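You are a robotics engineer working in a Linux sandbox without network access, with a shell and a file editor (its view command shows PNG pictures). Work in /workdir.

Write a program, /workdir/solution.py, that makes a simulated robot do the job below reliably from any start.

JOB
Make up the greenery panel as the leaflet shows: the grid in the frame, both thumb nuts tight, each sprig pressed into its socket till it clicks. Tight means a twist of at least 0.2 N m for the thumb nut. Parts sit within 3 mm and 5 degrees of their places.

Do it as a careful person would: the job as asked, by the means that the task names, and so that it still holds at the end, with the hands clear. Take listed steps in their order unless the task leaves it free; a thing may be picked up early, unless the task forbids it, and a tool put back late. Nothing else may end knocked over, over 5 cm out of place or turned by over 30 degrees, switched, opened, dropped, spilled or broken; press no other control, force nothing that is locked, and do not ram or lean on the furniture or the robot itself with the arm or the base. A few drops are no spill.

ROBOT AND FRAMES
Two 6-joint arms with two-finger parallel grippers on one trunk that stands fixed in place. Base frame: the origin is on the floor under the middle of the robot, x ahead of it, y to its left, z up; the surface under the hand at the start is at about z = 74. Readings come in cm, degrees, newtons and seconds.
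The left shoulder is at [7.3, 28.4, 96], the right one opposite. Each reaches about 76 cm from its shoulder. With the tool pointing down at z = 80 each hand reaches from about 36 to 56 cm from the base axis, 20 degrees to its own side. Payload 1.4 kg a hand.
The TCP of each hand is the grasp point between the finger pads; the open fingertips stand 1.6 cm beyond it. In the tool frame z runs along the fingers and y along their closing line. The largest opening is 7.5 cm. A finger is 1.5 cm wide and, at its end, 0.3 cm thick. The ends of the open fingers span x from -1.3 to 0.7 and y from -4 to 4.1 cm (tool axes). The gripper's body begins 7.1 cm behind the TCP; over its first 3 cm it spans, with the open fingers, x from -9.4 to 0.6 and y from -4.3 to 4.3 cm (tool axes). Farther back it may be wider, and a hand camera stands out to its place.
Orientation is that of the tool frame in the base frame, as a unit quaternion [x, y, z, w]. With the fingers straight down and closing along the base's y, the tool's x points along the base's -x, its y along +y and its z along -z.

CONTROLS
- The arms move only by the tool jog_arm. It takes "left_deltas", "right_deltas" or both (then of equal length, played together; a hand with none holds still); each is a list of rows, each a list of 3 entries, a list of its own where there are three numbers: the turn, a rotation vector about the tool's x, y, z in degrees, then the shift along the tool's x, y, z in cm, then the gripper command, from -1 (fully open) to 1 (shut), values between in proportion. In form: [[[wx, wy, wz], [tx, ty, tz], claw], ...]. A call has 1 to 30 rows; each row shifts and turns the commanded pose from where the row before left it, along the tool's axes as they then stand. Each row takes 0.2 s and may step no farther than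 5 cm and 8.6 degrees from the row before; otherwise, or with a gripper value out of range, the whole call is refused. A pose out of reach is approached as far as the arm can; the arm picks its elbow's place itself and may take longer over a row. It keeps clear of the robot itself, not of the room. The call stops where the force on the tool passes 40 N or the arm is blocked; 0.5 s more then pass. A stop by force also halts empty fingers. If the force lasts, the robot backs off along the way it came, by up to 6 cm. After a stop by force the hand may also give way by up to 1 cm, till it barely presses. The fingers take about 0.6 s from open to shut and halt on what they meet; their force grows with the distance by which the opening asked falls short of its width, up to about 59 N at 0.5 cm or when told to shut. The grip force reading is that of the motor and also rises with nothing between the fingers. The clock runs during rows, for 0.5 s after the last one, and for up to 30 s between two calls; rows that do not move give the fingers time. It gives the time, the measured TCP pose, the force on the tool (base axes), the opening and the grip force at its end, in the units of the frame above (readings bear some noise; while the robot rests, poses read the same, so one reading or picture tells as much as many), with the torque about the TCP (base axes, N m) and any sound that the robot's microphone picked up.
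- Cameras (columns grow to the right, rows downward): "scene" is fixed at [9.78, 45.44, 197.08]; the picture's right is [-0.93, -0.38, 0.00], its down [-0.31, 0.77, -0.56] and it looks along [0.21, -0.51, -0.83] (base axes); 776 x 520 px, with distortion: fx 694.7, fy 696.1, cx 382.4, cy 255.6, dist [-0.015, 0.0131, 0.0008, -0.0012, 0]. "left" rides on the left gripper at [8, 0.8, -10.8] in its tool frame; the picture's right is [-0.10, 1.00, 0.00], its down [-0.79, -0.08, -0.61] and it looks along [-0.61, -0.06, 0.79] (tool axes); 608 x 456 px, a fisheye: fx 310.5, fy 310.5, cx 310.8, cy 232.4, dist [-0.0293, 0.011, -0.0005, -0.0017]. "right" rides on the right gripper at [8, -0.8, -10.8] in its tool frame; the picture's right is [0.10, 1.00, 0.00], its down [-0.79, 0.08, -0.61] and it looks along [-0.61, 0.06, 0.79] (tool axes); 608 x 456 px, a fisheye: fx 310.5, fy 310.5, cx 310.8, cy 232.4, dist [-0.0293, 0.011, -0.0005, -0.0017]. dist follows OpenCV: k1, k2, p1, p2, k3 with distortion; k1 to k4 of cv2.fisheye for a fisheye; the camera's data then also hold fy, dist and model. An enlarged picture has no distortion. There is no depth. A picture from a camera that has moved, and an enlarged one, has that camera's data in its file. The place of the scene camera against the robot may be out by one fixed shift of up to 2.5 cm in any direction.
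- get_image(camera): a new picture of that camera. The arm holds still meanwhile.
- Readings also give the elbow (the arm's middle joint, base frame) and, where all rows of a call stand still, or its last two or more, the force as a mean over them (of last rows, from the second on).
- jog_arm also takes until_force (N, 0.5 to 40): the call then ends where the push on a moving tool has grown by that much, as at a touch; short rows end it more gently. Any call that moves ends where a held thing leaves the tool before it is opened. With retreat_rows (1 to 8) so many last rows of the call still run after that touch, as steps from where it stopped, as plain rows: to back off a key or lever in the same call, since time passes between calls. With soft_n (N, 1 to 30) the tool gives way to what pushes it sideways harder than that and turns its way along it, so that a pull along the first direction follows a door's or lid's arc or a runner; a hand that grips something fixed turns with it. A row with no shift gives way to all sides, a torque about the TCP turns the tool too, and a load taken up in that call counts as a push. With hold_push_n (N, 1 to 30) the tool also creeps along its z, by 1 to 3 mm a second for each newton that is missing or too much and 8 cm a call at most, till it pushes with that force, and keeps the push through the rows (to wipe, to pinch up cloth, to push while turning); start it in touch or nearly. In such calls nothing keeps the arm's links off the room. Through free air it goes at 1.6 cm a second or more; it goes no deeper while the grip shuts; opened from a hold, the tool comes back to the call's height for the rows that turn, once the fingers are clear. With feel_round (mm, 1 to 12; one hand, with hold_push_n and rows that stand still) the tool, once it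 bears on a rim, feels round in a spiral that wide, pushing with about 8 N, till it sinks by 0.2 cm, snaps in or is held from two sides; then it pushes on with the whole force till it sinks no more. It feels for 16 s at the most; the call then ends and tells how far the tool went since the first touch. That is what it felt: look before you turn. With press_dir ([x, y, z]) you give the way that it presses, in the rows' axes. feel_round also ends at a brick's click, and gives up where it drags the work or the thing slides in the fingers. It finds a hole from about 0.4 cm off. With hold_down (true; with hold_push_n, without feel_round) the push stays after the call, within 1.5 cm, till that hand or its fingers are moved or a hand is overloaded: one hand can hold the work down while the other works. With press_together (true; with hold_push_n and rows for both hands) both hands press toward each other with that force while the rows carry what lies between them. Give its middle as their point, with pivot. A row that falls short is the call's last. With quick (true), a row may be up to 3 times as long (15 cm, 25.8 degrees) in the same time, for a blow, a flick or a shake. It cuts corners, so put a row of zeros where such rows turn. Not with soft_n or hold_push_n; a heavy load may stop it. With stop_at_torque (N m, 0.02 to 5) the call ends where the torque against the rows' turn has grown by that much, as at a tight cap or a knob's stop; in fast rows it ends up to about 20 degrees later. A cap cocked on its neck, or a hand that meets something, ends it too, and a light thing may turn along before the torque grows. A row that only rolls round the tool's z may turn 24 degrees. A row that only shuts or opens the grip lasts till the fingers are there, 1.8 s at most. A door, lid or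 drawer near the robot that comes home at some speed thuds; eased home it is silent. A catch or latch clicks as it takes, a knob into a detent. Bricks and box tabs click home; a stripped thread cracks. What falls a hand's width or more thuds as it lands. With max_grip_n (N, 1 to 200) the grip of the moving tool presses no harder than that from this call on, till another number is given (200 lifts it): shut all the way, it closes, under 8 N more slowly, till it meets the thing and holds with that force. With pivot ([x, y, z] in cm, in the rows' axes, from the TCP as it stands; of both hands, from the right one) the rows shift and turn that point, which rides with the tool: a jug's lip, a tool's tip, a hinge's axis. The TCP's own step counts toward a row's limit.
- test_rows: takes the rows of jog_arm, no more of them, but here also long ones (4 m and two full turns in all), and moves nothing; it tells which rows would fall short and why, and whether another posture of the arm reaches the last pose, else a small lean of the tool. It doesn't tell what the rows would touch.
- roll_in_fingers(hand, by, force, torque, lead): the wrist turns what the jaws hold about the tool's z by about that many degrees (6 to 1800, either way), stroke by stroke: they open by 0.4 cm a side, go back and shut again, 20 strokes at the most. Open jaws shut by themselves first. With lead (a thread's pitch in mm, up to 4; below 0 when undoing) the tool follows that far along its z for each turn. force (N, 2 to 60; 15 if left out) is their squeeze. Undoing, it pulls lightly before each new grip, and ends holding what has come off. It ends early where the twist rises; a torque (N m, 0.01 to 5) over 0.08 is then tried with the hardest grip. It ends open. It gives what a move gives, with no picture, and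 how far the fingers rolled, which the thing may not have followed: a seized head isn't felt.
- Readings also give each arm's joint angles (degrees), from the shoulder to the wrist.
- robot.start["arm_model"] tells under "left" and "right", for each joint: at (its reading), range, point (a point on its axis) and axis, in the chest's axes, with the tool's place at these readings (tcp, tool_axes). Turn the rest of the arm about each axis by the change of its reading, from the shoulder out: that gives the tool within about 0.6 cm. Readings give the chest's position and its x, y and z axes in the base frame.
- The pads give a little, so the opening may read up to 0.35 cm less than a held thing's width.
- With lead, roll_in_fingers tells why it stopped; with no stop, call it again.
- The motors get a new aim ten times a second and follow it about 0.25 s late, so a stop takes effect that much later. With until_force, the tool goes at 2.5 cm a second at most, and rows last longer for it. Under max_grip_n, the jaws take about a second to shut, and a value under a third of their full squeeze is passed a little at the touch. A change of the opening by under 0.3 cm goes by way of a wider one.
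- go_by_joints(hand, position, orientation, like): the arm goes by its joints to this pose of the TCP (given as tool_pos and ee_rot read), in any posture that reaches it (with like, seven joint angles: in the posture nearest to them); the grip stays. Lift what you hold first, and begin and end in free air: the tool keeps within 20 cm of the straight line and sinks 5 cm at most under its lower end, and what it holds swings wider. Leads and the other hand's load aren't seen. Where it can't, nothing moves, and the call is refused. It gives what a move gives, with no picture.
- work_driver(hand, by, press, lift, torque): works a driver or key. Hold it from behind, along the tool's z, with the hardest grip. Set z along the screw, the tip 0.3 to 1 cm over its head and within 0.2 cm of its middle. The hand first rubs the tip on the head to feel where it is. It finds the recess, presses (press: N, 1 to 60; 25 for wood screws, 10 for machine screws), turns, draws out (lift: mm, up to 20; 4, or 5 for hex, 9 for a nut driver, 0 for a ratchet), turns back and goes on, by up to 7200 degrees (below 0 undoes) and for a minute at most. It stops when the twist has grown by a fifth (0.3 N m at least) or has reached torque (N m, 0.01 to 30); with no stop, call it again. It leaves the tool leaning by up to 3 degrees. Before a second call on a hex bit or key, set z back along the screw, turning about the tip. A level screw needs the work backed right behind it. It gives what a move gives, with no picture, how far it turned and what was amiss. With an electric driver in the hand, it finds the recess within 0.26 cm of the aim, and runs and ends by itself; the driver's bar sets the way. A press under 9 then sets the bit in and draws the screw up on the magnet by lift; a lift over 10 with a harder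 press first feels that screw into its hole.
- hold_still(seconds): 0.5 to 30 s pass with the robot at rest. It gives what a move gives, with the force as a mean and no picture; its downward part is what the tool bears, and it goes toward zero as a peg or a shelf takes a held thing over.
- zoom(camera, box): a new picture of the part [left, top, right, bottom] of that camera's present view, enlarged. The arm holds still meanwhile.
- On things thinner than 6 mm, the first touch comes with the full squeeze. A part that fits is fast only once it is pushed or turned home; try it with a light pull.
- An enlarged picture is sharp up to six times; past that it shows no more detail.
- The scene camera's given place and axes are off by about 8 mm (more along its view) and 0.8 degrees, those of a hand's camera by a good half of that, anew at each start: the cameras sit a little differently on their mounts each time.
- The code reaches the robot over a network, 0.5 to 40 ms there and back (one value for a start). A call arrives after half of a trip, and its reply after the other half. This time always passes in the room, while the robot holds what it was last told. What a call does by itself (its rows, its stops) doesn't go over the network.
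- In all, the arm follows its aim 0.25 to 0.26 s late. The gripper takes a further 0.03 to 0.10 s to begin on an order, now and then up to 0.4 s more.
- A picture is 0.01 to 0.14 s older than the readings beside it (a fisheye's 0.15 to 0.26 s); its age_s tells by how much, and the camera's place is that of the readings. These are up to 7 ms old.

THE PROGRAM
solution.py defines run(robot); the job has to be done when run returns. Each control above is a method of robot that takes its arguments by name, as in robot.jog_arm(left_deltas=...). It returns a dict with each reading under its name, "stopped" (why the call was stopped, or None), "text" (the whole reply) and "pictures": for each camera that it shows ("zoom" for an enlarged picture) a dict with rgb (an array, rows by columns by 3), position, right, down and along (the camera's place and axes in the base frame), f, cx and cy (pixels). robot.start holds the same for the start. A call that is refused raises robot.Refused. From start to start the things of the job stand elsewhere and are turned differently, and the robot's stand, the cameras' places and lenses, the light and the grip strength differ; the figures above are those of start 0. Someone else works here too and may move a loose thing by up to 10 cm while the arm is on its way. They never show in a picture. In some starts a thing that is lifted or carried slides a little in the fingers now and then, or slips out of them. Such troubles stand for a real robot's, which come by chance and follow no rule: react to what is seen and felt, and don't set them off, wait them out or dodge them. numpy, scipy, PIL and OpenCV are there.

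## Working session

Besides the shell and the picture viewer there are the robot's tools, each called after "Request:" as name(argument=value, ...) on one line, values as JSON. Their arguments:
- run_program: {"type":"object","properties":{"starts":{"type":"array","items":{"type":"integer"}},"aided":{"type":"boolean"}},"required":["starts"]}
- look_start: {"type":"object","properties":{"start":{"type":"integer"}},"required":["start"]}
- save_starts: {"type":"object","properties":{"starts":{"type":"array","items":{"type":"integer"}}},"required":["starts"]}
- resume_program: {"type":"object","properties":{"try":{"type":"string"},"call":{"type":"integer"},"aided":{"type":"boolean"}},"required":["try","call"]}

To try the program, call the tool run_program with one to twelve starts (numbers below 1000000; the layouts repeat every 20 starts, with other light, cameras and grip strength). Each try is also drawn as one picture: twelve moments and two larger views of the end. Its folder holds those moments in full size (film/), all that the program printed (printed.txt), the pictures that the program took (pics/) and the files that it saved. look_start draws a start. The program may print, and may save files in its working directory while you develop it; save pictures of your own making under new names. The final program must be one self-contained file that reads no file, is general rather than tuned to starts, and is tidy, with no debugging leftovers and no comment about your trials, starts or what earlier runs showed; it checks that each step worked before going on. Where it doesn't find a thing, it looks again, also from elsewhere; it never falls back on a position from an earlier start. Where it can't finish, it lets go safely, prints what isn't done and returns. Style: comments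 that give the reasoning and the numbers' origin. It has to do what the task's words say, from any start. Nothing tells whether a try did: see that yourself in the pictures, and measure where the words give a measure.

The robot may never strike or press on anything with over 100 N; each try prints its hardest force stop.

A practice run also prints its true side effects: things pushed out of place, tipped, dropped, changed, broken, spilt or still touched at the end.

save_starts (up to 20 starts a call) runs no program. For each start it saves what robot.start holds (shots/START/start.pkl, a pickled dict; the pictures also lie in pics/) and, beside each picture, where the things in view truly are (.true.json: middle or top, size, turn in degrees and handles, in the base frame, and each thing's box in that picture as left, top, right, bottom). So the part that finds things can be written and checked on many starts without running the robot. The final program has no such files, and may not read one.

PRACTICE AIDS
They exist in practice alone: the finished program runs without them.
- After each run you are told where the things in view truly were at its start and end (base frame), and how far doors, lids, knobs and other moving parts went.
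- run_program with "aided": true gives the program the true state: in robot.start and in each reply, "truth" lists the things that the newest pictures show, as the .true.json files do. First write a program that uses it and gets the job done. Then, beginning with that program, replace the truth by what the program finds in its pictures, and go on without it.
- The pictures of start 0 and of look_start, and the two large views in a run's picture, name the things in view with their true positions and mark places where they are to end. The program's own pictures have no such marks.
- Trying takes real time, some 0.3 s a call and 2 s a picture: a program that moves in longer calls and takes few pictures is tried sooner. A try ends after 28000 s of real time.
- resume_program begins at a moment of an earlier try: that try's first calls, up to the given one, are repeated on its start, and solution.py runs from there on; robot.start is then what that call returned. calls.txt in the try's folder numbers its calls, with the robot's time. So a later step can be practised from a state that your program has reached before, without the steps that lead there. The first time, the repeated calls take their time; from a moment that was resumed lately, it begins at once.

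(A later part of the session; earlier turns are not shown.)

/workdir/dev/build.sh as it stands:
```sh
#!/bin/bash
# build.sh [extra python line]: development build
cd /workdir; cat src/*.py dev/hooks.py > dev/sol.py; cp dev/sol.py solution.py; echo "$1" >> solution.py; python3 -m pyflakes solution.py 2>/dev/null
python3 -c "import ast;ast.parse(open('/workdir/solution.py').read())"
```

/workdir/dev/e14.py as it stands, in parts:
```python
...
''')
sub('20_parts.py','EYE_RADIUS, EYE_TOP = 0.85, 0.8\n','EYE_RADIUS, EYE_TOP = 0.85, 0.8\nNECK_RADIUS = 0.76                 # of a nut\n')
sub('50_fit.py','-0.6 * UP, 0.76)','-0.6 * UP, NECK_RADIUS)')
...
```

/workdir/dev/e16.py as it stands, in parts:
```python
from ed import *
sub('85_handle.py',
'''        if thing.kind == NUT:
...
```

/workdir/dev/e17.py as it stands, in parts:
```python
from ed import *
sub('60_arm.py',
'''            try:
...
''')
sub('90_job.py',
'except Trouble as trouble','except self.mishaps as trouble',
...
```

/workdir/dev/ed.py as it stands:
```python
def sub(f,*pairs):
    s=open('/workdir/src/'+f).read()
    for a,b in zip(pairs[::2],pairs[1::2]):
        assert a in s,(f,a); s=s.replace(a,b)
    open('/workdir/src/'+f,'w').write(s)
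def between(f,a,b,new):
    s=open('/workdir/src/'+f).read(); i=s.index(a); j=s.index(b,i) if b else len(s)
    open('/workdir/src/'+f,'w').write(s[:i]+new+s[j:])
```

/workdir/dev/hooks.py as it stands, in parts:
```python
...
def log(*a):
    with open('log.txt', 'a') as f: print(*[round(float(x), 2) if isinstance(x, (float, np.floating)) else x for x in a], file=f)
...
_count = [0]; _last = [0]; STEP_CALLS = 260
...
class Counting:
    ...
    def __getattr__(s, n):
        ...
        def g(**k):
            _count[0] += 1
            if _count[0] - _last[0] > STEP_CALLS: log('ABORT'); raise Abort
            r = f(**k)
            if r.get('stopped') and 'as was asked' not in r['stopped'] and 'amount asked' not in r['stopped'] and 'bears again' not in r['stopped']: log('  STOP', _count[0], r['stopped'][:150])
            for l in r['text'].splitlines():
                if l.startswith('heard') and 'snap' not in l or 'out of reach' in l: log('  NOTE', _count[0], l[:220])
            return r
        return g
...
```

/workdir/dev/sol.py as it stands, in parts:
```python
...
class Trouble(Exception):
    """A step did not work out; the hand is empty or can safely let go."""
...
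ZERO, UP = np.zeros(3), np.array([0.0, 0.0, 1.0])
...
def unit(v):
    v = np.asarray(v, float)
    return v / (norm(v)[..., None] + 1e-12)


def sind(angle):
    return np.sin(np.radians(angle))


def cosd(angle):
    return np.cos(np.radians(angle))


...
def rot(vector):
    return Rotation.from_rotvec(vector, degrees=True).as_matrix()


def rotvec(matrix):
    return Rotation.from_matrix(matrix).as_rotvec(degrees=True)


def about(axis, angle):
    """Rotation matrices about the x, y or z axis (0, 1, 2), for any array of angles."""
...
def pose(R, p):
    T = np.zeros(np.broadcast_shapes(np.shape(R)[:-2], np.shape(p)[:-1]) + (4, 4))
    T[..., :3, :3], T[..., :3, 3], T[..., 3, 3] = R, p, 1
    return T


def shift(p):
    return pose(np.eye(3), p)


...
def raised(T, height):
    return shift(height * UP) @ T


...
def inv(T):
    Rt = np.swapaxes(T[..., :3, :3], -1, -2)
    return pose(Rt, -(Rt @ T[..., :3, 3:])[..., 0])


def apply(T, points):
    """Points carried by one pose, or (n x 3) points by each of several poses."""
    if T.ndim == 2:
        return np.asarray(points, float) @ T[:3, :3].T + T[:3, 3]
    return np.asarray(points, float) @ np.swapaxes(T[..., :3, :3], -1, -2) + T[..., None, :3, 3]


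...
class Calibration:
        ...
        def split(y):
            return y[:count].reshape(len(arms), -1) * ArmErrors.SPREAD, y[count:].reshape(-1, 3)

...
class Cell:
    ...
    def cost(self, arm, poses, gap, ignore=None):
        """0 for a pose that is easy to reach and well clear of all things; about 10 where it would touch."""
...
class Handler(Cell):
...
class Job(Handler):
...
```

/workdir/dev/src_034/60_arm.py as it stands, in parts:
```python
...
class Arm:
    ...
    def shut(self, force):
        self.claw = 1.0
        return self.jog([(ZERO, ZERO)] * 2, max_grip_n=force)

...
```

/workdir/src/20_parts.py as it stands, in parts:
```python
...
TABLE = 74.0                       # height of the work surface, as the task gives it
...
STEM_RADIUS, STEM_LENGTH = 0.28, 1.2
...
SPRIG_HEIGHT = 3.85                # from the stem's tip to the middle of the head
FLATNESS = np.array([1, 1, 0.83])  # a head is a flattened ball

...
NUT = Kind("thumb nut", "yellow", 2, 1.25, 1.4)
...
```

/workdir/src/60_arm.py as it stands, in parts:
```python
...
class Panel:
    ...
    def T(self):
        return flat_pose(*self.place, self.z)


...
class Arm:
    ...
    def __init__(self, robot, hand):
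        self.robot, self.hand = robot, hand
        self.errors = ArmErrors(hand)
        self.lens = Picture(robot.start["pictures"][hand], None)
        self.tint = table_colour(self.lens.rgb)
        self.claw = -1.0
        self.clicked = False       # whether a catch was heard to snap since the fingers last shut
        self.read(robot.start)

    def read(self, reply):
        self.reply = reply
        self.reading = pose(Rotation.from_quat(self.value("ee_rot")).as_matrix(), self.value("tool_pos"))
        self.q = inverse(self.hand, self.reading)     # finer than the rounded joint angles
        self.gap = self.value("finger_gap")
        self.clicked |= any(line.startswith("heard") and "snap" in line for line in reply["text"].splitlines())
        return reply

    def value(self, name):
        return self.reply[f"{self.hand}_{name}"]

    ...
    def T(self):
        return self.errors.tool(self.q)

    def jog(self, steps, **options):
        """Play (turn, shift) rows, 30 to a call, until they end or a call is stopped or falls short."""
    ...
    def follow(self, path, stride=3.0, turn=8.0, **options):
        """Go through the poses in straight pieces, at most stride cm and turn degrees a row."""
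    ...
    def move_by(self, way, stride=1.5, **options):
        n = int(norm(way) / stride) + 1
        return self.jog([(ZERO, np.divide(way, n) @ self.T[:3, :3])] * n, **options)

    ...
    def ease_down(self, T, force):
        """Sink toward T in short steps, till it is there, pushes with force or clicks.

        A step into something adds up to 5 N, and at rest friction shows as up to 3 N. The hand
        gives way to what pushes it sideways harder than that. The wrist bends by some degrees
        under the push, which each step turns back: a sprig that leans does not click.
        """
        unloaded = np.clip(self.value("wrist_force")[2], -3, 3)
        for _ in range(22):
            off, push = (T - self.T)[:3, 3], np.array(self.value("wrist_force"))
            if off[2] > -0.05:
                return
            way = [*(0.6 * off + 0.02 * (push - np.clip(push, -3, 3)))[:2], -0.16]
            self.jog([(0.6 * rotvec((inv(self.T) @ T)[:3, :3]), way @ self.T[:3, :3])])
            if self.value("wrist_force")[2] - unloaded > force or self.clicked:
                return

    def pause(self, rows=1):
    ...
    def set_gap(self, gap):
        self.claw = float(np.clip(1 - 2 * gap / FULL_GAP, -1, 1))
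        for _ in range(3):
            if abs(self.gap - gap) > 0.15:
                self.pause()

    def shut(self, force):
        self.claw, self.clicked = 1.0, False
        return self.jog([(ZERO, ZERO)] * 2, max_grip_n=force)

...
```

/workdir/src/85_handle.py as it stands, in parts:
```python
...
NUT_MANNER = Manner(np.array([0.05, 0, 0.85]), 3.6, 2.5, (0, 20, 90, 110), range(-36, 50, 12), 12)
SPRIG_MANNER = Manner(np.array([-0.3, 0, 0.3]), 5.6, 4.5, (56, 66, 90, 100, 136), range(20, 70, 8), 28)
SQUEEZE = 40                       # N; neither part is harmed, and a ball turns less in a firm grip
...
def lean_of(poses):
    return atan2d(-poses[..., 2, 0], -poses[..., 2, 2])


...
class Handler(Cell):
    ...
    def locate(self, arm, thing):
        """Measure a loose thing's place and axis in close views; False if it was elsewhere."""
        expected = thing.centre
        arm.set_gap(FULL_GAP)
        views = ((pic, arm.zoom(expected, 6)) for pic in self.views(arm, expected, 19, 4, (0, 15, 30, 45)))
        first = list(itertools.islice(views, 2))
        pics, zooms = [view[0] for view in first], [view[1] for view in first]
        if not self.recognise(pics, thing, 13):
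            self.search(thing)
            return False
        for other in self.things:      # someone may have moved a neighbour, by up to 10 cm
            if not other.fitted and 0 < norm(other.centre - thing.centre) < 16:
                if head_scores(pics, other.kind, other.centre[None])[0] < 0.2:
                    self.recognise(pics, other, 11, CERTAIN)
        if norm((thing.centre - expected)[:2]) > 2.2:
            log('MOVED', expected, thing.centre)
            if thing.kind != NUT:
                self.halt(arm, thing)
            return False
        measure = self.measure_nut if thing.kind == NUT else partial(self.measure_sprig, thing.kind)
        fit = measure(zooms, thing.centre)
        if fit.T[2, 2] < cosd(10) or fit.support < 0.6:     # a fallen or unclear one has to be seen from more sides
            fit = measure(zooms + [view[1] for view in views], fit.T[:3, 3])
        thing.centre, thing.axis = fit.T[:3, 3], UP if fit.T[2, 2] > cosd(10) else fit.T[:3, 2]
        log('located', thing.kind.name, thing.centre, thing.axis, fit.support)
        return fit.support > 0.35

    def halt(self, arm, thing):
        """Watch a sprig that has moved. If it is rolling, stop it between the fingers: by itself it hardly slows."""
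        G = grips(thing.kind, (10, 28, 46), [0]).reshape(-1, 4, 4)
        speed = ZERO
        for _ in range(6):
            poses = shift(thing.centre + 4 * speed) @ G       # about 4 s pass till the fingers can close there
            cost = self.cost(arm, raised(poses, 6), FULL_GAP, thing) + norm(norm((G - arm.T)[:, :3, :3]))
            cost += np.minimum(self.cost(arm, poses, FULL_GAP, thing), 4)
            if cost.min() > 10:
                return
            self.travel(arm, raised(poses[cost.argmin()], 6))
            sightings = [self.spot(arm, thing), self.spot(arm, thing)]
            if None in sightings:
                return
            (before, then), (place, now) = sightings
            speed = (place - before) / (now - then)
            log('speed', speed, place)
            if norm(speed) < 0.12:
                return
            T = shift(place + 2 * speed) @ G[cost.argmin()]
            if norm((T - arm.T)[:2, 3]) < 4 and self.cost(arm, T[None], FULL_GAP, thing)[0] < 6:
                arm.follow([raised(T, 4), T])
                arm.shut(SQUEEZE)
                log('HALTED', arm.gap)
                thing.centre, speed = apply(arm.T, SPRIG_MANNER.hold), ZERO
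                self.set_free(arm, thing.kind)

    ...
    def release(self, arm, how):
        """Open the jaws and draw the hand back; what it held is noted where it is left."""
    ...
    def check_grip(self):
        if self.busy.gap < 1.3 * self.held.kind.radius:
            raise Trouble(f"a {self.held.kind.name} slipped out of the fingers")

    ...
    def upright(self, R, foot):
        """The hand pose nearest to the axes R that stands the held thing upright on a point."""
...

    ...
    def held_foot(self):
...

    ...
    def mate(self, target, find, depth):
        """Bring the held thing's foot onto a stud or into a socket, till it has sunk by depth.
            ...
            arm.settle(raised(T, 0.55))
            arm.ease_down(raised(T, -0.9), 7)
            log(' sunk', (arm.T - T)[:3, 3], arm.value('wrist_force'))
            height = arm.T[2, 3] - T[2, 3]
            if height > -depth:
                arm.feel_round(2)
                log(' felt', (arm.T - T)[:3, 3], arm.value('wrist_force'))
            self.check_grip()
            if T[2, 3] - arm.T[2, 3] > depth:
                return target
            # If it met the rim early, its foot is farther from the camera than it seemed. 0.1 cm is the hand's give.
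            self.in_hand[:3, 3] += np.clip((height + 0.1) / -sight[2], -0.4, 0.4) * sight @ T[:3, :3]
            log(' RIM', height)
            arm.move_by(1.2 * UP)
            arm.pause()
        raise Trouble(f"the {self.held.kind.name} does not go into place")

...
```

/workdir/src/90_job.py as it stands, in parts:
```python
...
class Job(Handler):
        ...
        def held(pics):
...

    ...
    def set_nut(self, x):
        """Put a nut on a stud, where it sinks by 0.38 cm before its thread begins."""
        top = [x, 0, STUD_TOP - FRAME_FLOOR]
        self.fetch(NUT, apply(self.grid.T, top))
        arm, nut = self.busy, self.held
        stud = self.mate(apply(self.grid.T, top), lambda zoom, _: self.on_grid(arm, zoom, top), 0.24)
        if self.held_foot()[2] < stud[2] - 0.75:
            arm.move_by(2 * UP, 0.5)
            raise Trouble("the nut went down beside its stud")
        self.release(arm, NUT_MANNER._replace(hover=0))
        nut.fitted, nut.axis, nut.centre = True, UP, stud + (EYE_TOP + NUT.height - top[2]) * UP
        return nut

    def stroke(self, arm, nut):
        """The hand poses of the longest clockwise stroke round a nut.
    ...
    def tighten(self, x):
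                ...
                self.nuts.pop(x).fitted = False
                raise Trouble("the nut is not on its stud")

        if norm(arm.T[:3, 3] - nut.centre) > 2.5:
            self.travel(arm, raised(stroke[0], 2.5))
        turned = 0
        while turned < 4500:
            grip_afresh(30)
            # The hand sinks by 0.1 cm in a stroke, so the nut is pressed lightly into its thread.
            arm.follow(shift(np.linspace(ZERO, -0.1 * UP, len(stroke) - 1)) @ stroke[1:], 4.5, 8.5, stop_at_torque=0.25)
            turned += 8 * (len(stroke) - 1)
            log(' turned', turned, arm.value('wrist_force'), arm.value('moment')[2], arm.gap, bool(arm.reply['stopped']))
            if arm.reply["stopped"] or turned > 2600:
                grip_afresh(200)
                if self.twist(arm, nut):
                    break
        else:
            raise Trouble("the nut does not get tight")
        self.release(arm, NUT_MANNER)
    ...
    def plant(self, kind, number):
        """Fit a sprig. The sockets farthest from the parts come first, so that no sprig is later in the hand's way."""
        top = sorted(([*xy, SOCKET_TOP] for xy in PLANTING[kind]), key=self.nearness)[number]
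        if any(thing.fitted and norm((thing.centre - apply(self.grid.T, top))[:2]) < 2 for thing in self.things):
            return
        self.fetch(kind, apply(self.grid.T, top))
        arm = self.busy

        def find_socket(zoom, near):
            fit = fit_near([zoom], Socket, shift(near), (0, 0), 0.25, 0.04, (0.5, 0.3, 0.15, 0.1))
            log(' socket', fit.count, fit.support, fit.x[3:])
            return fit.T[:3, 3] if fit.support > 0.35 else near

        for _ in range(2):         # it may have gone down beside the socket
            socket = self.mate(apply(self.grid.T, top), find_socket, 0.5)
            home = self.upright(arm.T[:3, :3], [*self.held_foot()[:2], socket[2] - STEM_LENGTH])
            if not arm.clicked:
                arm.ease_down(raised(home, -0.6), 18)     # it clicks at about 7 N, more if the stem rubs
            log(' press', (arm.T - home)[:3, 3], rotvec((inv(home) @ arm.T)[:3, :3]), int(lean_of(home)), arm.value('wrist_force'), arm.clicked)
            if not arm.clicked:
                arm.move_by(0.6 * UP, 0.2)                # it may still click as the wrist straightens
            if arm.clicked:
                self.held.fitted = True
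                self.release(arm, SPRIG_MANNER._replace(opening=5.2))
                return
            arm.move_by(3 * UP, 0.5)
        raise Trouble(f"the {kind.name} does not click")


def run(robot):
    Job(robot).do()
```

View /workdir/view/a.png

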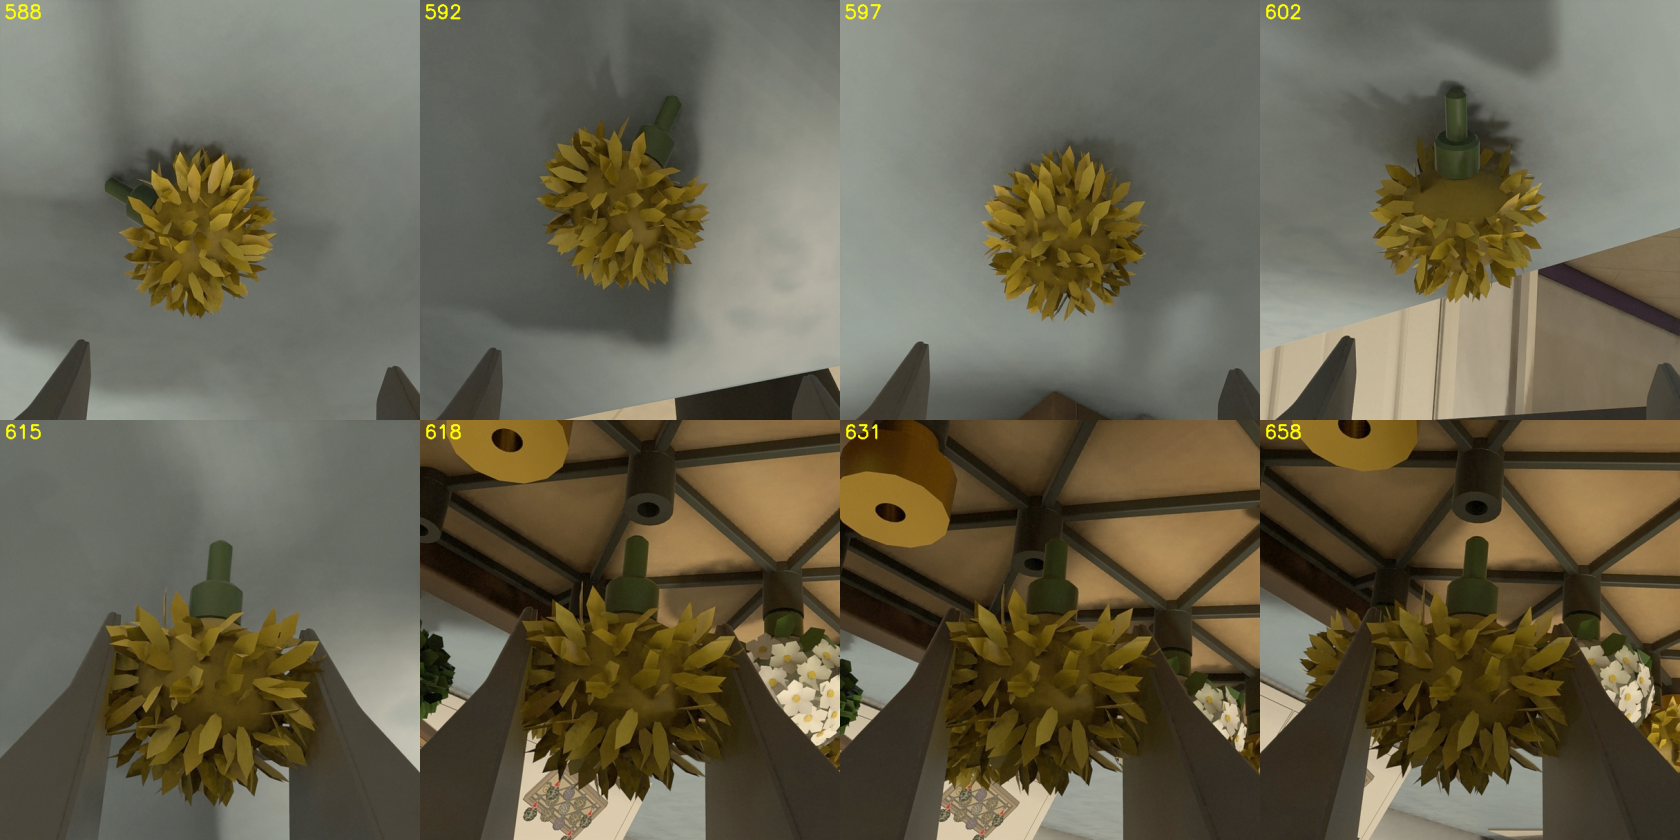

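```bash
cd /workdir/dev; cat > e18.py <<'E'
from ed import *
sub('60_arm.py',
'''        self.claw, self.clicked = 1.0, False
''','''        self.claw = 1.0
''',
"# whether a catch was heard to snap since the fingers last shut","# whether a catch was heard to snap since the hand last took a thing",
'''        under the push, which each step turns back: a sprig that leans does not click.
        """
        unloaded = np.clip(self.value("wrist_force")[2], -3, 3)
''','''        under the push, which each step turns back: a sprig that leans does not click. All this
        takes the command centimetres from the hand, so the rows that lead back are given.
        """
        unloaded, way_back = np.clip(self.value("wrist_force")[2], -3, 3), []
''',
'''            if off[2] > -0.05:
                return
''','''            if off[2] > -0.05 or self.clicked or way_back and push[2] - unloaded > force:
                break
''',
'''            self.jog([(0.6 * rotvec((inv(self.T) @ T)[:3, :3]), way @ self.T[:3, :3])])
            if self.value("wrist_force")[2] - unloaded > force or self.clicked:
                return
''','''            step = np.array([0.6 * rotvec((inv(self.T) @ T)[:3, :3]), way @ self.T[:3, :3]])
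            self.jog([step])
            way_back.insert(0, -step)
        return way_back
''')
sub('20_parts.py','''FLATNESS =''','''SPRIG_REST = 57                    # its tilt when it lies on its head and the stem's tip
FLATNESS =''')
sub('85_handle.py',
'(56, 66, 90, 100, 136)','(SPRIG_REST, 66, 90, 100, 136)',
'''        log('located',''','''        if thing.kind != NUT and thing.centre[2] < TABLE + 2.7 and abs(thing.axis[2] - cosd(SPRIG_REST)) < 0.15:
            thing.axis = sind(SPRIG_REST) * unit(thing.axis * [1, 1, 0]) + cosd(SPRIG_REST) * UP
        log('located',''',
'''        arm.shut(SQUEEZE)
        log('gap',''','''        arm.clicked = False
        arm.shut(SQUEEZE)
        log('gap',''',
'''            if T[2, 3] - arm.T[2, 3] > depth:
''','''            if T[2, 3] - arm.T[2, 3] > depth or arm.clicked:
''')
between('90_job.py','        for _ in range(2):         # it may have gone down beside the socket','\n\ndef run(robot)','''        for _ in range(2):         # it may have gone down beside the socket
            if self.press(arm, self.mate(apply(self.grid.T, top), find_socket, 0.5)):
                self.held.fitted = True
                self.release(arm, SPRIG_MANNER._replace(opening=5.2))
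                return
            arm.move_by(3.5 * UP, 0.5)
        raise Trouble(f"the {kind.name} does not click")

    def press(self, arm, socket):
        """Press the held sprig home; True if it has clicked, which takes about 7 N, more if the stem rubs."""
        for last in (False, True):
            home = self.upright(arm.T[:3, :3], [*self.held_foot()[:2], socket[2] - STEM_LENGTH])
            way_back = arm.ease_down(raised(home, -0.6), 18)
            log(' press', (arm.T - home)[:3, 3], rotvec((inv(home) @ arm.T)[:3, :3]), int(lean_of(home)), arm.value('wrist_force'), arm.clicked, len(way_back))
            beside = arm.T[2, 3] < home[2, 3] - 0.42      # the hand's give at 18 N accounts for 0.3 cm
            arm.jog(way_back[:-3])
            if arm.clicked or beside or last:
                break
            arm.set_gap(arm.gap + 0.6)     # it leans in the socket, and rights itself when it is let go
            arm.shut(SQUEEZE)
            log(' RIGHTED', arm.clicked)
            self.check_grip()
        return arm.clicked
''')
sub('90_job.py',
'''        self.release(arm, NUT_MANNER._replace(hover=0))
''','''        # Its thread is started while it is still pressed on; a loose nut is easily wiped off.
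        turns = pose(about(2, np.arange(-8, -130, -8)), self.held_foot()) @ shift(-self.held_foot()) @ arm.T
        free = np.cumprod(self.cost(arm, turns, NUT_MANNER.opening) < 2.5).sum()
        arm.follow([arm.T, *turns[:free]], 4.5, 8.5)
        log('started', free, arm.value('wrist_force'), self.held_foot() - stud)
        self.release(arm, NUT_MANNER._replace(hover=0))
''',
'''            # The hand sinks by 0.1 cm in a stroke, so the nut is pressed lightly into its thread.
            arm.follow(shift(np.linspace(ZERO, -0.1 * UP, len(stroke) - 1)) @ stroke[1:], 4.5, 8.5, stop_at_torque=0.25)
''','''            # The hand sinks with the nut, and at first presses it into its thread.
            sinking = np.linspace(0, 0.1, len(stroke) - 1) + 0.15 * (turned < 360)
            arm.follow(raised(stroke[1:], -sinking[:, None]), 4.5, 8.5, stop_at_torque=0.25)
''')
s=open('hooks.py').read()
s=s.replace('''            r = f(**k)
''','''            r = f(**k)
            if n == 'jog_arm':
                h = 'left' if 'left_deltas' in k else 'right'; rows = k[h + '_deltas']
                with open('trace.txt', 'a') as t: print(_count[0], r['time_s'], h[0], len(rows), np.sum([x[0] for x in rows], 0), np.sum([x[1] for x in rows], 0), '->', r[h + '_tool_pos'], r[h + '_wrist_force'], r[h + '_moment'], r[h + '_finger_gap'], bool(r['stopped']), 'snap' in r['text'], file=t)
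''')
open('hooks.py','w').write(s)
E
python3 e18.py; sed -i 's/| RIM|/| RIM| RIGHTED|/' sum.sh; cd ..; cp -r src dev/src_038b; dev/build.sh "STEP_CALLS=400"
```

```text
(no output)
```

```bash
cd /workdir; cat >> dev/hooks.py <<'E'
import os as _os
START = int(_os.getcwd().split('start')[-1]) if 'start' in _os.getcwd() else -1
def tilts(angles):
    """each sprig is stood on its socket with the next of these tilts"""
    upright, plant, now = Handler.upright, Job.plant, {}
    def my_plant(job, kind, n): now['a'] = now.setdefault((kind, n), angles[len(now) % len(angles)]); log('TILT', now['a']); return plant(job, kind, n)
    def my_upright(job, R, foot):
        T = upright(job, R, foot); foot = np.asarray(foot, float)
        return T if job.held.kind == NUT else pose(rot(T[:3, 1] * now['a']), foot) @ shift(-foot) @ T
    Handler.upright, Job.plant = my_upright, my_plant
E
dev/build.sh "STEP_CALLS=400
if START in (61,62,63): SKIP=('nut','boxwood'); tilts([8,-8,10,-10,6])
else: drops({64:{N1:1.0,N2:None,W1:0.95,Y1:1.0,Y2:0.95,Y3:1.0},65:{N1:0.95,N2:1.0,W1:1.0,Y1:0.95,Y2:1.0},70:{N1:None,N2:0.95,W1:0.9,Y1:1.0,Y2:1.0}})"
```

```text
(no output)
```

Request:
run_program(starts=[61,62,63,64,65,70])

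```text
start 61: the program ran to its end; ended at 510 s after 452 calls; force stops 0; side effects: none; picture: runs/039_start61/film.png
truly, at the start (base frame, cm): lattice grid middle [36.9, 7.1, 74.9], turned -143.0 degrees; thumb nut middle [21.1, -45.9, 75.0], turned 174.0 degrees; thumb nut middle [57.3, -31.0, 75.0], turned -90.0 degrees; boxwood sprig middle [34.5, -58.0, 76.7], turned -152.0 degrees; purple flower sprig middle [36.0, -43.3, 76.8], turned -135.0 degrees; yellow grass sprig middle [26.7, -44.7, 77.1], turned -90.0 degrees; boxwood sprig middle [58.2, -58.5, 76.7], turned 65.0 degrees; yellow grass sprig middle [42.9, -51.3, 77.1], turned -90.0 degrees; white flower sprig middle [25.8, -20.0, 76.7], turned 79.0 degrees; yellow grass sprig middle [64.7, -45.8, 76.7], turned -45.0 degrees; boxwood sprig middle [26.7, -51.3, 77.1], turned -90.0 degrees; yellow grass sprig middle [27.1, -28.2, 76.7], turned -141.0 degrees; purple flower sprig middle [49.4, -59.2, 76.7], turned 111.0 degrees; boxwood sprig middle [55.8, -42.7, 76.7], turned 60.0 degrees; purple tier middle [30.7, -70.0, 76.5], turned -90.0 degrees; yellow tier middle [30.7, -85.0, 76.5], turned -90.0 degrees
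truly, at the end (base frame, cm): lattice grid middle [44.3, -23.0, 75.8], turned 90.0 degrees; thumb nut middle [21.1, -45.9, 75.0], turned 174.0 degrees; thumb nut middle [57.3, -31.0, 75.0], turned -90.0 degrees; boxwood sprig middle [34.5, -58.0, 76.7], turned -152.0 degrees; purple flower sprig middle [38.4, -26.4, 78.3], turned -75.0 degrees; yellow grass sprig middle [50.2, -26.4, 78.3], turned -124.0 degrees; boxwood sprig middle [58.2, -58.5, 76.7], turned 65.0 degrees; yellow grass sprig middle [38.4, -19.6, 78.3], turned 80.0 degrees; white flower sprig middle [44.3, -23.0, 78.3], turned 20.0 degrees; yellow grass sprig middle [44.3, -29.8, 78.3], turned 43.0 degrees; boxwood sprig middle [26.7, -51.3, 77.1], turned -90.0 degrees; yellow grass sprig middle [44.3, -16.2, 78.3], turned 0.0 degrees; purple flower sprig middle [50.2, -19.6, 78.3], turned -160.0 degrees; boxwood sprig middle [55.8, -42.7, 76.7], turned 60.0 degrees; brown box right lid wing middle [27.5, 39.9, 74.1], turned to 0.0 degrees (shut 90.0, open 0.0); brown box right back ear middle [26.5, 51.0, 74.1], turned to 0.0 degrees (shut 90.0, open 0.0)
truly, parts that move: brown box lid flap turns from 90 (shut) to 0 (open) degrees: 0 at the start, 0 to 0 on the way, 0 at the end; brown box right lid wing turns from 90 (shut) to 0 (open) degrees: 0 at the start, 0 to 0 on the way, 0 at the end; brown box lid turns from 90 (shut) to 0 (open) degrees: 0 at the start, 0 to 0 on the way, 0 at the end; brown box back wall turns from 90 (shut) to 0 (open) degrees: -0 at the start, -0 to -0 on the way, -0 at the end; brown box right back ear turns from 90 (shut) to 0 (open) degrees: 0 at the start, 0 to 0 on the way, 0 at the end
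The panel is made up.

start 62: the program ran to its end; ended at 497 s after 435 calls; force stops 0; side effects: none; picture: runs/039_start62/film.png
truly, at the start (base frame, cm): lattice grid middle [47.6, 14.4, 74.9], turned 4.0 degrees; thumb nut middle [25.6, -16.8, 75.0], turned 49.0 degrees; thumb nut middle [26.8, -30.5, 75.0], turned 127.0 degrees; boxwood sprig middle [34.9, -57.5, 76.7], turned 102.0 degrees; purple flower sprig middle [25.1, -59.5, 76.7], turned -110.0 degrees; yellow grass sprig middle [30.7, -23.5, 76.7], turned -174.0 degrees; boxwood sprig middle [58.2, -38.5, 76.7], turned -91.0 degrees; yellow grass sprig middle [22.5, -44.6, 76.7], turned -154.0 degrees; white flower sprig middle [36.4, -42.0, 76.7], turned 114.0 degrees; yellow grass sprig middle [57.6, -46.5, 76.7], turned -77.0 degrees; boxwood sprig middle [26.7, -51.3, 77.1], turned -90.0 degrees; yellow grass sprig middle [23.5, -36.6, 76.7], turned 12.0 degrees; purple flower sprig middle [47.9, -58.7, 76.7], turned 26.0 degrees; boxwood sprig middle [59.7, -52.9, 76.7], turned -4.0 degrees; sprig holder middle [40.2, -48.0, 74.8], turned -90.0 degrees; wall frame middle [44.2, -23.0, 75.3], turned -90.0 degrees
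truly, at the end (base frame, cm): lattice grid middle [44.3, -23.0, 75.8], turned -90.0 degrees; thumb nut middle [25.6, -16.8, 75.0], turned 49.0 degrees; thumb nut middle [26.8, -30.5, 75.0], turned 127.0 degrees; boxwood sprig middle [34.9, -57.5, 76.7], turned 102.0 degrees; purple flower sprig middle [38.4, -26.5, 78.3], turned 6.0 degrees; yellow grass sprig middle [44.3, -29.8, 78.3], turned -104.0 degrees; boxwood sprig middle [59.4, -31.4, 75.7], turned -103.0 degrees; yellow grass sprig middle [44.3, -16.2, 78.3], turned -52.0 degrees; white flower sprig middle [44.3, -23.0, 78.3], turned -127.0 degrees; yellow grass sprig middle [38.4, -19.7, 78.3], turned -15.0 degrees; boxwood sprig middle [26.7, -51.3, 77.1], turned -90.0 degrees; yellow grass sprig middle [50.2, -26.4, 78.3], turned 112.0 degrees; purple flower sprig middle [50.2, -19.6, 78.3], turned 135.0 degrees; boxwood sprig middle [59.7, -52.9, 76.7], turned -4.0 degrees; brown box right lid wing middle [27.5, 39.9, 74.1], turned to 0.0 degrees (shut 90.0, open 0.0); brown box right back ear middle [26.5, 51.0, 74.1], turned to 0.0 degrees (shut 90.0, open 0.0)
truly, parts that move: brown box lid flap turns from 90 (shut) to 0 (open) degrees: 0 at the start, 0 to 0 on the way, 0 at the end; brown box right lid wing turns from 90 (shut) to 0 (open) degrees: 0 at the start, 0 to 0 on the way, 0 at the end; brown box right back ear turns from 90 (shut) to 0 (open) degrees: 0 at the start, 0 to 0 on the way, 0 at the end
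The panel is made up.

start 63: the program ran to its end; ended at 592 s after 513 calls; force stops 0; side effects: none; picture: runs/039_start63/film.png
truly, at the start (base frame, cm): lattice grid middle [47.7, 7.2, 74.9], turned 1.0 degrees; thumb nut middle [39.6, -9.7, 75.0], turned -117.0 degrees; thumb nut middle [28.9, -33.5, 75.0], turned -34.0 degrees; boxwood sprig middle [44.3, -64.9, 76.7], turned -80.0 degrees; purple flower sprig middle [37.6, -46.9, 76.2], turned 36.0 degrees; yellow grass sprig middle [30.8, -47.0, 76.7], turned -117.0 degrees; boxwood sprig middle [29.7, -39.6, 76.7], turned 114.0 degrees; yellow grass sprig middle [62.6, -63.4, 76.7], turned 127.0 degrees; white flower sprig middle [34.8, -20.9, 76.7], turned -106.0 degrees; yellow grass sprig middle [70.1, -54.7, 76.7], turned -46.0 degrees; boxwood sprig middle [30.1, -27.8, 76.7], turned 99.0 degrees; yellow grass sprig middle [42.5, -56.3, 77.1], turned -90.0 degrees; purple flower sprig middle [37.8, -63.3, 76.7], turned 95.0 degrees; boxwood sprig middle [28.8, -62.2, 76.7], turned -160.0 degrees; sprig holder middle [45.2, -53.0, 74.8], turned -90.0 degrees; wall frame middle [49.2, -28.0, 75.3], turned -90.0 degrees
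truly, at the end (base frame, cm): lattice grid middle [49.3, -28.0, 75.8], turned -90.0 degrees; thumb nut middle [39.6, -9.7, 75.0], turned -117.0 degrees; thumb nut middle [28.9, -33.5, 75.0], turned -34.0 degrees; boxwood sprig middle [44.3, -64.9, 76.7], turned -80.0 degrees; purple flower sprig middle [55.2, -24.6, 78.3], turned 144.0 degrees; yellow grass sprig middle [55.2, -31.4, 78.3], turned 14.0 degrees; boxwood sprig middle [29.7, -39.6, 76.7], turned 114.0 degrees; yellow grass sprig middle [49.3, -34.8, 78.3], turned 108.0 degrees; white flower sprig middle [49.3, -28.0, 78.3], turned -41.0 degrees; yellow grass sprig middle [43.4, -24.6, 78.3], turned 37.0 degrees; boxwood sprig middle [30.1, -27.8, 76.7], turned 99.0 degrees; yellow grass sprig middle [49.3, -21.2, 78.3], turned 12.0 degrees; purple flower sprig middle [43.4, -31.4, 78.3], turned 154.0 degrees; boxwood sprig middle [28.8, -62.2, 76.7], turned -160.0 degrees; brown box right back ear middle [31.5, 46.0, 74.1], turned to 0.0 degrees (shut 90.0, open 0.0); brown box right lid wing middle [32.5, 34.9, 74.1], turned to 0.0 degrees (shut 90.0, open 0.0)
truly, parts that move: brown box lid flap turns from 90 (shut) to 0 (open) degrees: 0 at the start, 0 to 0 on the way, 0 at the end; brown box right lid wing turns from 90 (shut) to 0 (open) degrees: 0 at the start, 0 to 0 on the way, 0 at the end; brown box lid turns from 90 (shut) to 0 (open) degrees: 0 at the start, 0 to 0 on the way, 0 at the end; brown box back wall turns from 90 (shut) to 0 (open) degrees: -0 at the start, -0 to -0 on the way, -0 at the end; brown box right side turns from 90 (shut) to 0 (open) degrees: -0 at the start, -0 to -0 on the way, -0 at the end; brown box right back ear turns from 90 (shut) to 0 (open) degrees: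 0 at the start, 0 to 0 on the way, 0 at the end
The panel is made up.

start 64: the program ran to its end; ended at 1484 s after 995 calls; force stops 0; side effects: none; picture: runs/039_start64/film.png
truly, at the start (base frame, cm): lattice grid middle [47.8, 20.0, 74.9], turned -2.0 degrees; thumb nut middle [27.7, 4.4, 75.0], turned -120.0 degrees; thumb nut middle [28.7, -15.1, 75.0], turned 155.0 degrees; boxwood sprig middle [32.1, -36.3, 77.1], turned -90.0 degrees; purple flower sprig middle [42.9, -29.7, 77.1], turned -90.0 degrees; yellow grass sprig middle [24.3, -38.0, 76.7], turned -32.0 degrees; boxwood sprig middle [48.3, -36.3, 77.1], turned -90.0 degrees; yellow grass sprig middle [31.9, -26.4, 76.7], turned 3.0 degrees; white flower sprig middle [23.5, -23.0, 76.7], turned -16.0 degrees; yellow grass sprig middle [57.0, -36.0, 76.7], turned 29.0 degrees; boxwood sprig middle [34.8, -45.3, 76.7], turned 178.0 degrees; yellow grass sprig middle [37.5, -36.3, 77.1], turned -90.0 degrees; purple flower sprig middle [46.5, -43.8, 76.7], turned -71.0 degrees; boxwood sprig middle [48.3, -29.7, 77.1], turned -90.0 degrees; wall frame middle [44.2, -8.0, 75.3], turned -90.0 degrees; sprig holder middle [40.2, -33.0, 74.8], turned -90.0 degrees
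truly, at the end (base frame, cm): lattice grid middle [44.2, -7.9, 75.8], turned 89.0 degrees; thumb nut middle [44.3, 3.2, 76.7], turned -142.0 degrees; thumb nut middle [44.1, -19.2, 76.7], turned -141.0 degrees; boxwood sprig middle [32.1, -36.3, 77.1], turned -90.0 degrees; purple flower sprig middle [42.9, -29.7, 77.1], turned -90.0 degrees; yellow grass sprig middle [44.3, -1.1, 78.3], turned -42.0 degrees; boxwood sprig middle [48.3, -36.3, 77.1], turned -90.0 degrees; yellow grass sprig middle [38.4, -4.4, 78.3], turned -5.0 degrees; white flower sprig middle [44.2, -7.9, 78.3], turned -57.0 degrees; yellow grass sprig middle [50.1, -11.4, 78.3], turned 67.0 degrees; boxwood sprig middle [34.8, -45.3, 76.7], turned 178.0 degrees; yellow grass sprig middle [37.5, -36.3, 77.1], turned -90.0 degrees; purple flower sprig middle [46.5, -43.8, 76.7], turned -71.0 degrees; boxwood sprig middle [48.3, -29.7, 77.1], turned -90.0 degrees; purple tier middle [30.7, -55.0, 76.5], turned -90.0 degrees; brown box right lid wing middle [27.5, 54.9, 74.1], turned to 0.0 degrees (shut 90.0, open 0.0)
truly, parts that move: brown box lid flap turns from 90 (shut) to 0 (open) degrees: 0 at the start, 0 to 0 on the way, 0 at the end; brown box right lid wing turns from 90 (shut) to 0 (open) degrees: 0 at the start, 0 to 0 on the way, 0 at the end
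thumb nut 1: dropped on purpose
white sprig 1: what the right hand held has slipped out
yellow sprig 1: dropped on purpose
yellow sprig 2: dropped on purpose
yellow sprig 3: dropped on purpose
The panel is made up.

start 65: the program ran to its end; ended at 1432 s after 921 calls; force stops 1, the hardest at 45 N; side effects: none; picture: runs/039_start65/film.png
truly, at the start (base frame, cm): lattice grid middle [40.8, 16.5, 74.9], turned -1.0 degrees; thumb nut middle [24.3, 3.8, 75.0], turned 56.0 degrees; thumb nut middle [26.3, -12.1, 75.0], turned -153.0 degrees; boxwood sprig middle [32.1, -41.3, 77.1], turned -90.0 degrees; purple flower sprig middle [27.9, -19.9, 76.7], turned 27.0 degrees; yellow grass sprig middle [27.0, -49.9, 76.7], turned -20.0 degrees; boxwood sprig middle [62.0, -45.2, 76.7], turned 88.0 degrees; yellow grass sprig middle [42.7, -43.6, 76.7], turned -54.0 degrees; white flower sprig middle [37.5, -34.7, 77.1], turned -90.0 degrees; yellow grass sprig middle [56.5, -36.2, 76.7], turned 168.0 degrees; boxwood sprig middle [24.0, -29.7, 76.7], turned 170.0 degrees; yellow grass sprig middle [34.1, -49.7, 76.7], turned 66.0 degrees; purple flower sprig middle [32.1, -34.7, 77.1], turned -90.0 degrees; boxwood sprig middle [44.9, -32.1, 76.7], turned -112.0 degrees; wall frame middle [44.2, -13.0, 75.3], turned -90.0 degrees; sprig holder middle [40.2, -38.0, 74.8], turned -90.0 degrees
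truly, at the end (base frame, cm): lattice grid middle [44.1, -13.0, 75.8], turned -90.0 degrees; thumb nut middle [44.1, -1.9, 76.7], turned -18.0 degrees; thumb nut middle [44.1, -24.3, 76.7], turned -156.0 degrees; boxwood sprig middle [32.1, -41.3, 77.1], turned -90.0 degrees; purple flower sprig middle [27.9, -19.9, 76.7], turned 27.0 degrees; yellow grass sprig middle [50.0, -16.4, 78.3], turned 117.0 degrees; boxwood sprig middle [62.0, -45.2, 76.7], turned 88.0 degrees; yellow grass sprig middle [44.1, -6.2, 78.3], turned 85.0 degrees; white flower sprig middle [44.1, -13.0, 78.3], turned -61.0 degrees; yellow grass sprig middle [56.5, -36.2, 76.7], turned 168.0 degrees; boxwood sprig middle [24.0, -29.7, 76.7], turned 170.0 degrees; yellow grass sprig middle [20.0, 15.3, 76.7], turned -113.0 degrees; purple flower sprig middle [32.1, -34.7, 77.1], turned -90.0 degrees; boxwood sprig middle [44.9, -32.1, 76.7], turned -112.0 degrees; brown box right lid wing middle [27.5, 49.9, 74.1], turned to 0.0 degrees (shut 90.0, open 0.0); brown box lid flap middle [37.2, 40.0, 74.1], turned to 0.0 degrees (shut 90.0, open 0.0)
truly, parts that move: brown box lid flap turns from 90 (shut) to 0 (open) degrees: 0 at the start, 0 to 0 on the way, 0 at the end; brown box lid turns from 90 (shut) to 0 (open) degrees: 0 at the start, 0 to 0 on the way, 0 at the end; brown box right lid wing turns from 90 (shut) to 0 (open) degrees: 0 at the start, 0 to 0 on the way, 0 at the end
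thumb nut 1: dropped on purpose
thumb nut 1: the right hand did not get to its place
thumb nut 2: dropped on purpose
white sprig 1: dropped on purpose
yellow sprig 1: dropped on purpose
yellow sprig 2: dropped on purpose
yellow sprig 2: the right hand did not get to its place
The panel is made up.

start 70: the program ran to its end; ended at 1029 s after 651 calls; force stops 1, the hardest at 40 N; side effects: none; picture: runs/039_start70/film.png
truly, at the start (base frame, cm): lattice grid middle [43.7, 23.2, 74.9], turned 128.0 degrees; thumb nut middle [36.0, -13.5, 75.0], turned -134.0 degrees; thumb nut middle [31.0, 1.2, 75.0], turned 153.0 degrees; boxwood sprig middle [37.1, -36.3, 77.1], turned -90.0 degrees; purple flower sprig middle [31.5, -23.3, 76.7], turned 9.0 degrees; yellow grass sprig middle [43.4, -44.7, 76.7], turned -101.0 degrees; boxwood sprig middle [53.3, -36.3, 77.1], turned -90.0 degrees; yellow grass sprig middle [50.9, -26.1, 76.0], turned 68.0 degrees; white flower sprig middle [42.5, -29.7, 77.1], turned -90.0 degrees; yellow grass sprig middle [58.7, -29.7, 77.1], turned -90.0 degrees; boxwood sprig middle [27.5, -30.9, 76.7], turned -121.0 degrees; yellow grass sprig middle [42.5, -36.3, 77.1], turned -90.0 degrees; purple flower sprig middle [55.0, -43.5, 76.7], turned 142.0 degrees; boxwood sprig middle [65.1, -34.4, 76.7], turned -109.0 degrees; wall frame middle [49.2, -8.0, 75.3], turned -90.0 degrees; sprig holder middle [45.2, -33.0, 74.8], turned -90.0 degrees
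truly, at the end (base frame, cm): lattice grid middle [49.3, -8.0, 75.8], turned 90.0 degrees; thumb nut middle [49.2, -19.2, 76.7], turned -157.0 degrees; thumb nut middle [49.3, 3.2, 76.7], turned -168.0 degrees; boxwood sprig middle [37.0, -36.3, 77.1], turned -89.0 degrees; purple flower sprig middle [31.5, -23.3, 76.7], turned 9.0 degrees; yellow grass sprig middle [49.3, -1.2, 78.3], turned 66.0 degrees; boxwood sprig middle [53.2, -36.3, 77.1], turned -90.0 degrees; yellow grass sprig middle [50.9, -26.1, 76.0], turned 68.0 degrees; white flower sprig middle [49.3, -8.0, 78.3], turned 29.0 degrees; yellow grass sprig middle [58.7, -29.7, 77.1], turned -90.0 degrees; boxwood sprig middle [27.5, -30.9, 76.7], turned -121.0 degrees; yellow grass sprig middle [55.2, -11.4, 78.3], turned -8.0 degrees; purple flower sprig middle [55.0, -43.5, 76.7], turned 142.0 degrees; boxwood sprig middle [65.1, -34.4, 76.7], turned -109.0 degrees; brown box right lid wing middle [32.5, 54.9, 74.1], turned to 0.0 degrees (shut 90.0, open 0.0); purple tier middle [35.7, -55.0, 76.5], turned -90.0 degrees
truly, parts that move: brown box lid flap turns from 90 (shut) to 0 (open) degrees: 0 at the start, 0 to 0 on the way, 0 at the end; brown box right lid wing turns from 90 (shut) to 0 (open) degrees: 0 at the start, 0 to 0 on the way, 0 at the end; brown box lid turns from 90 (shut) to 0 (open) degrees: 0 at the start, 0 to 0 on the way, 0 at the end; brown box left lid wing turns from 90 (shut) to 0 (open) degrees: 0 at the start, 0 to 0 on the way, 0 at the end; brown box right side turns from 90 (shut) to 0 (open) degrees: -0 at the start, -0 to -0 on the way, -0 at the end
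thumb nut 2: dropped on purpose
white sprig 1: what the right hand held has slipped out
yellow sprig 1: dropped on purpose
yellow sprig 2: dropped on purpose
The panel is made up.
```

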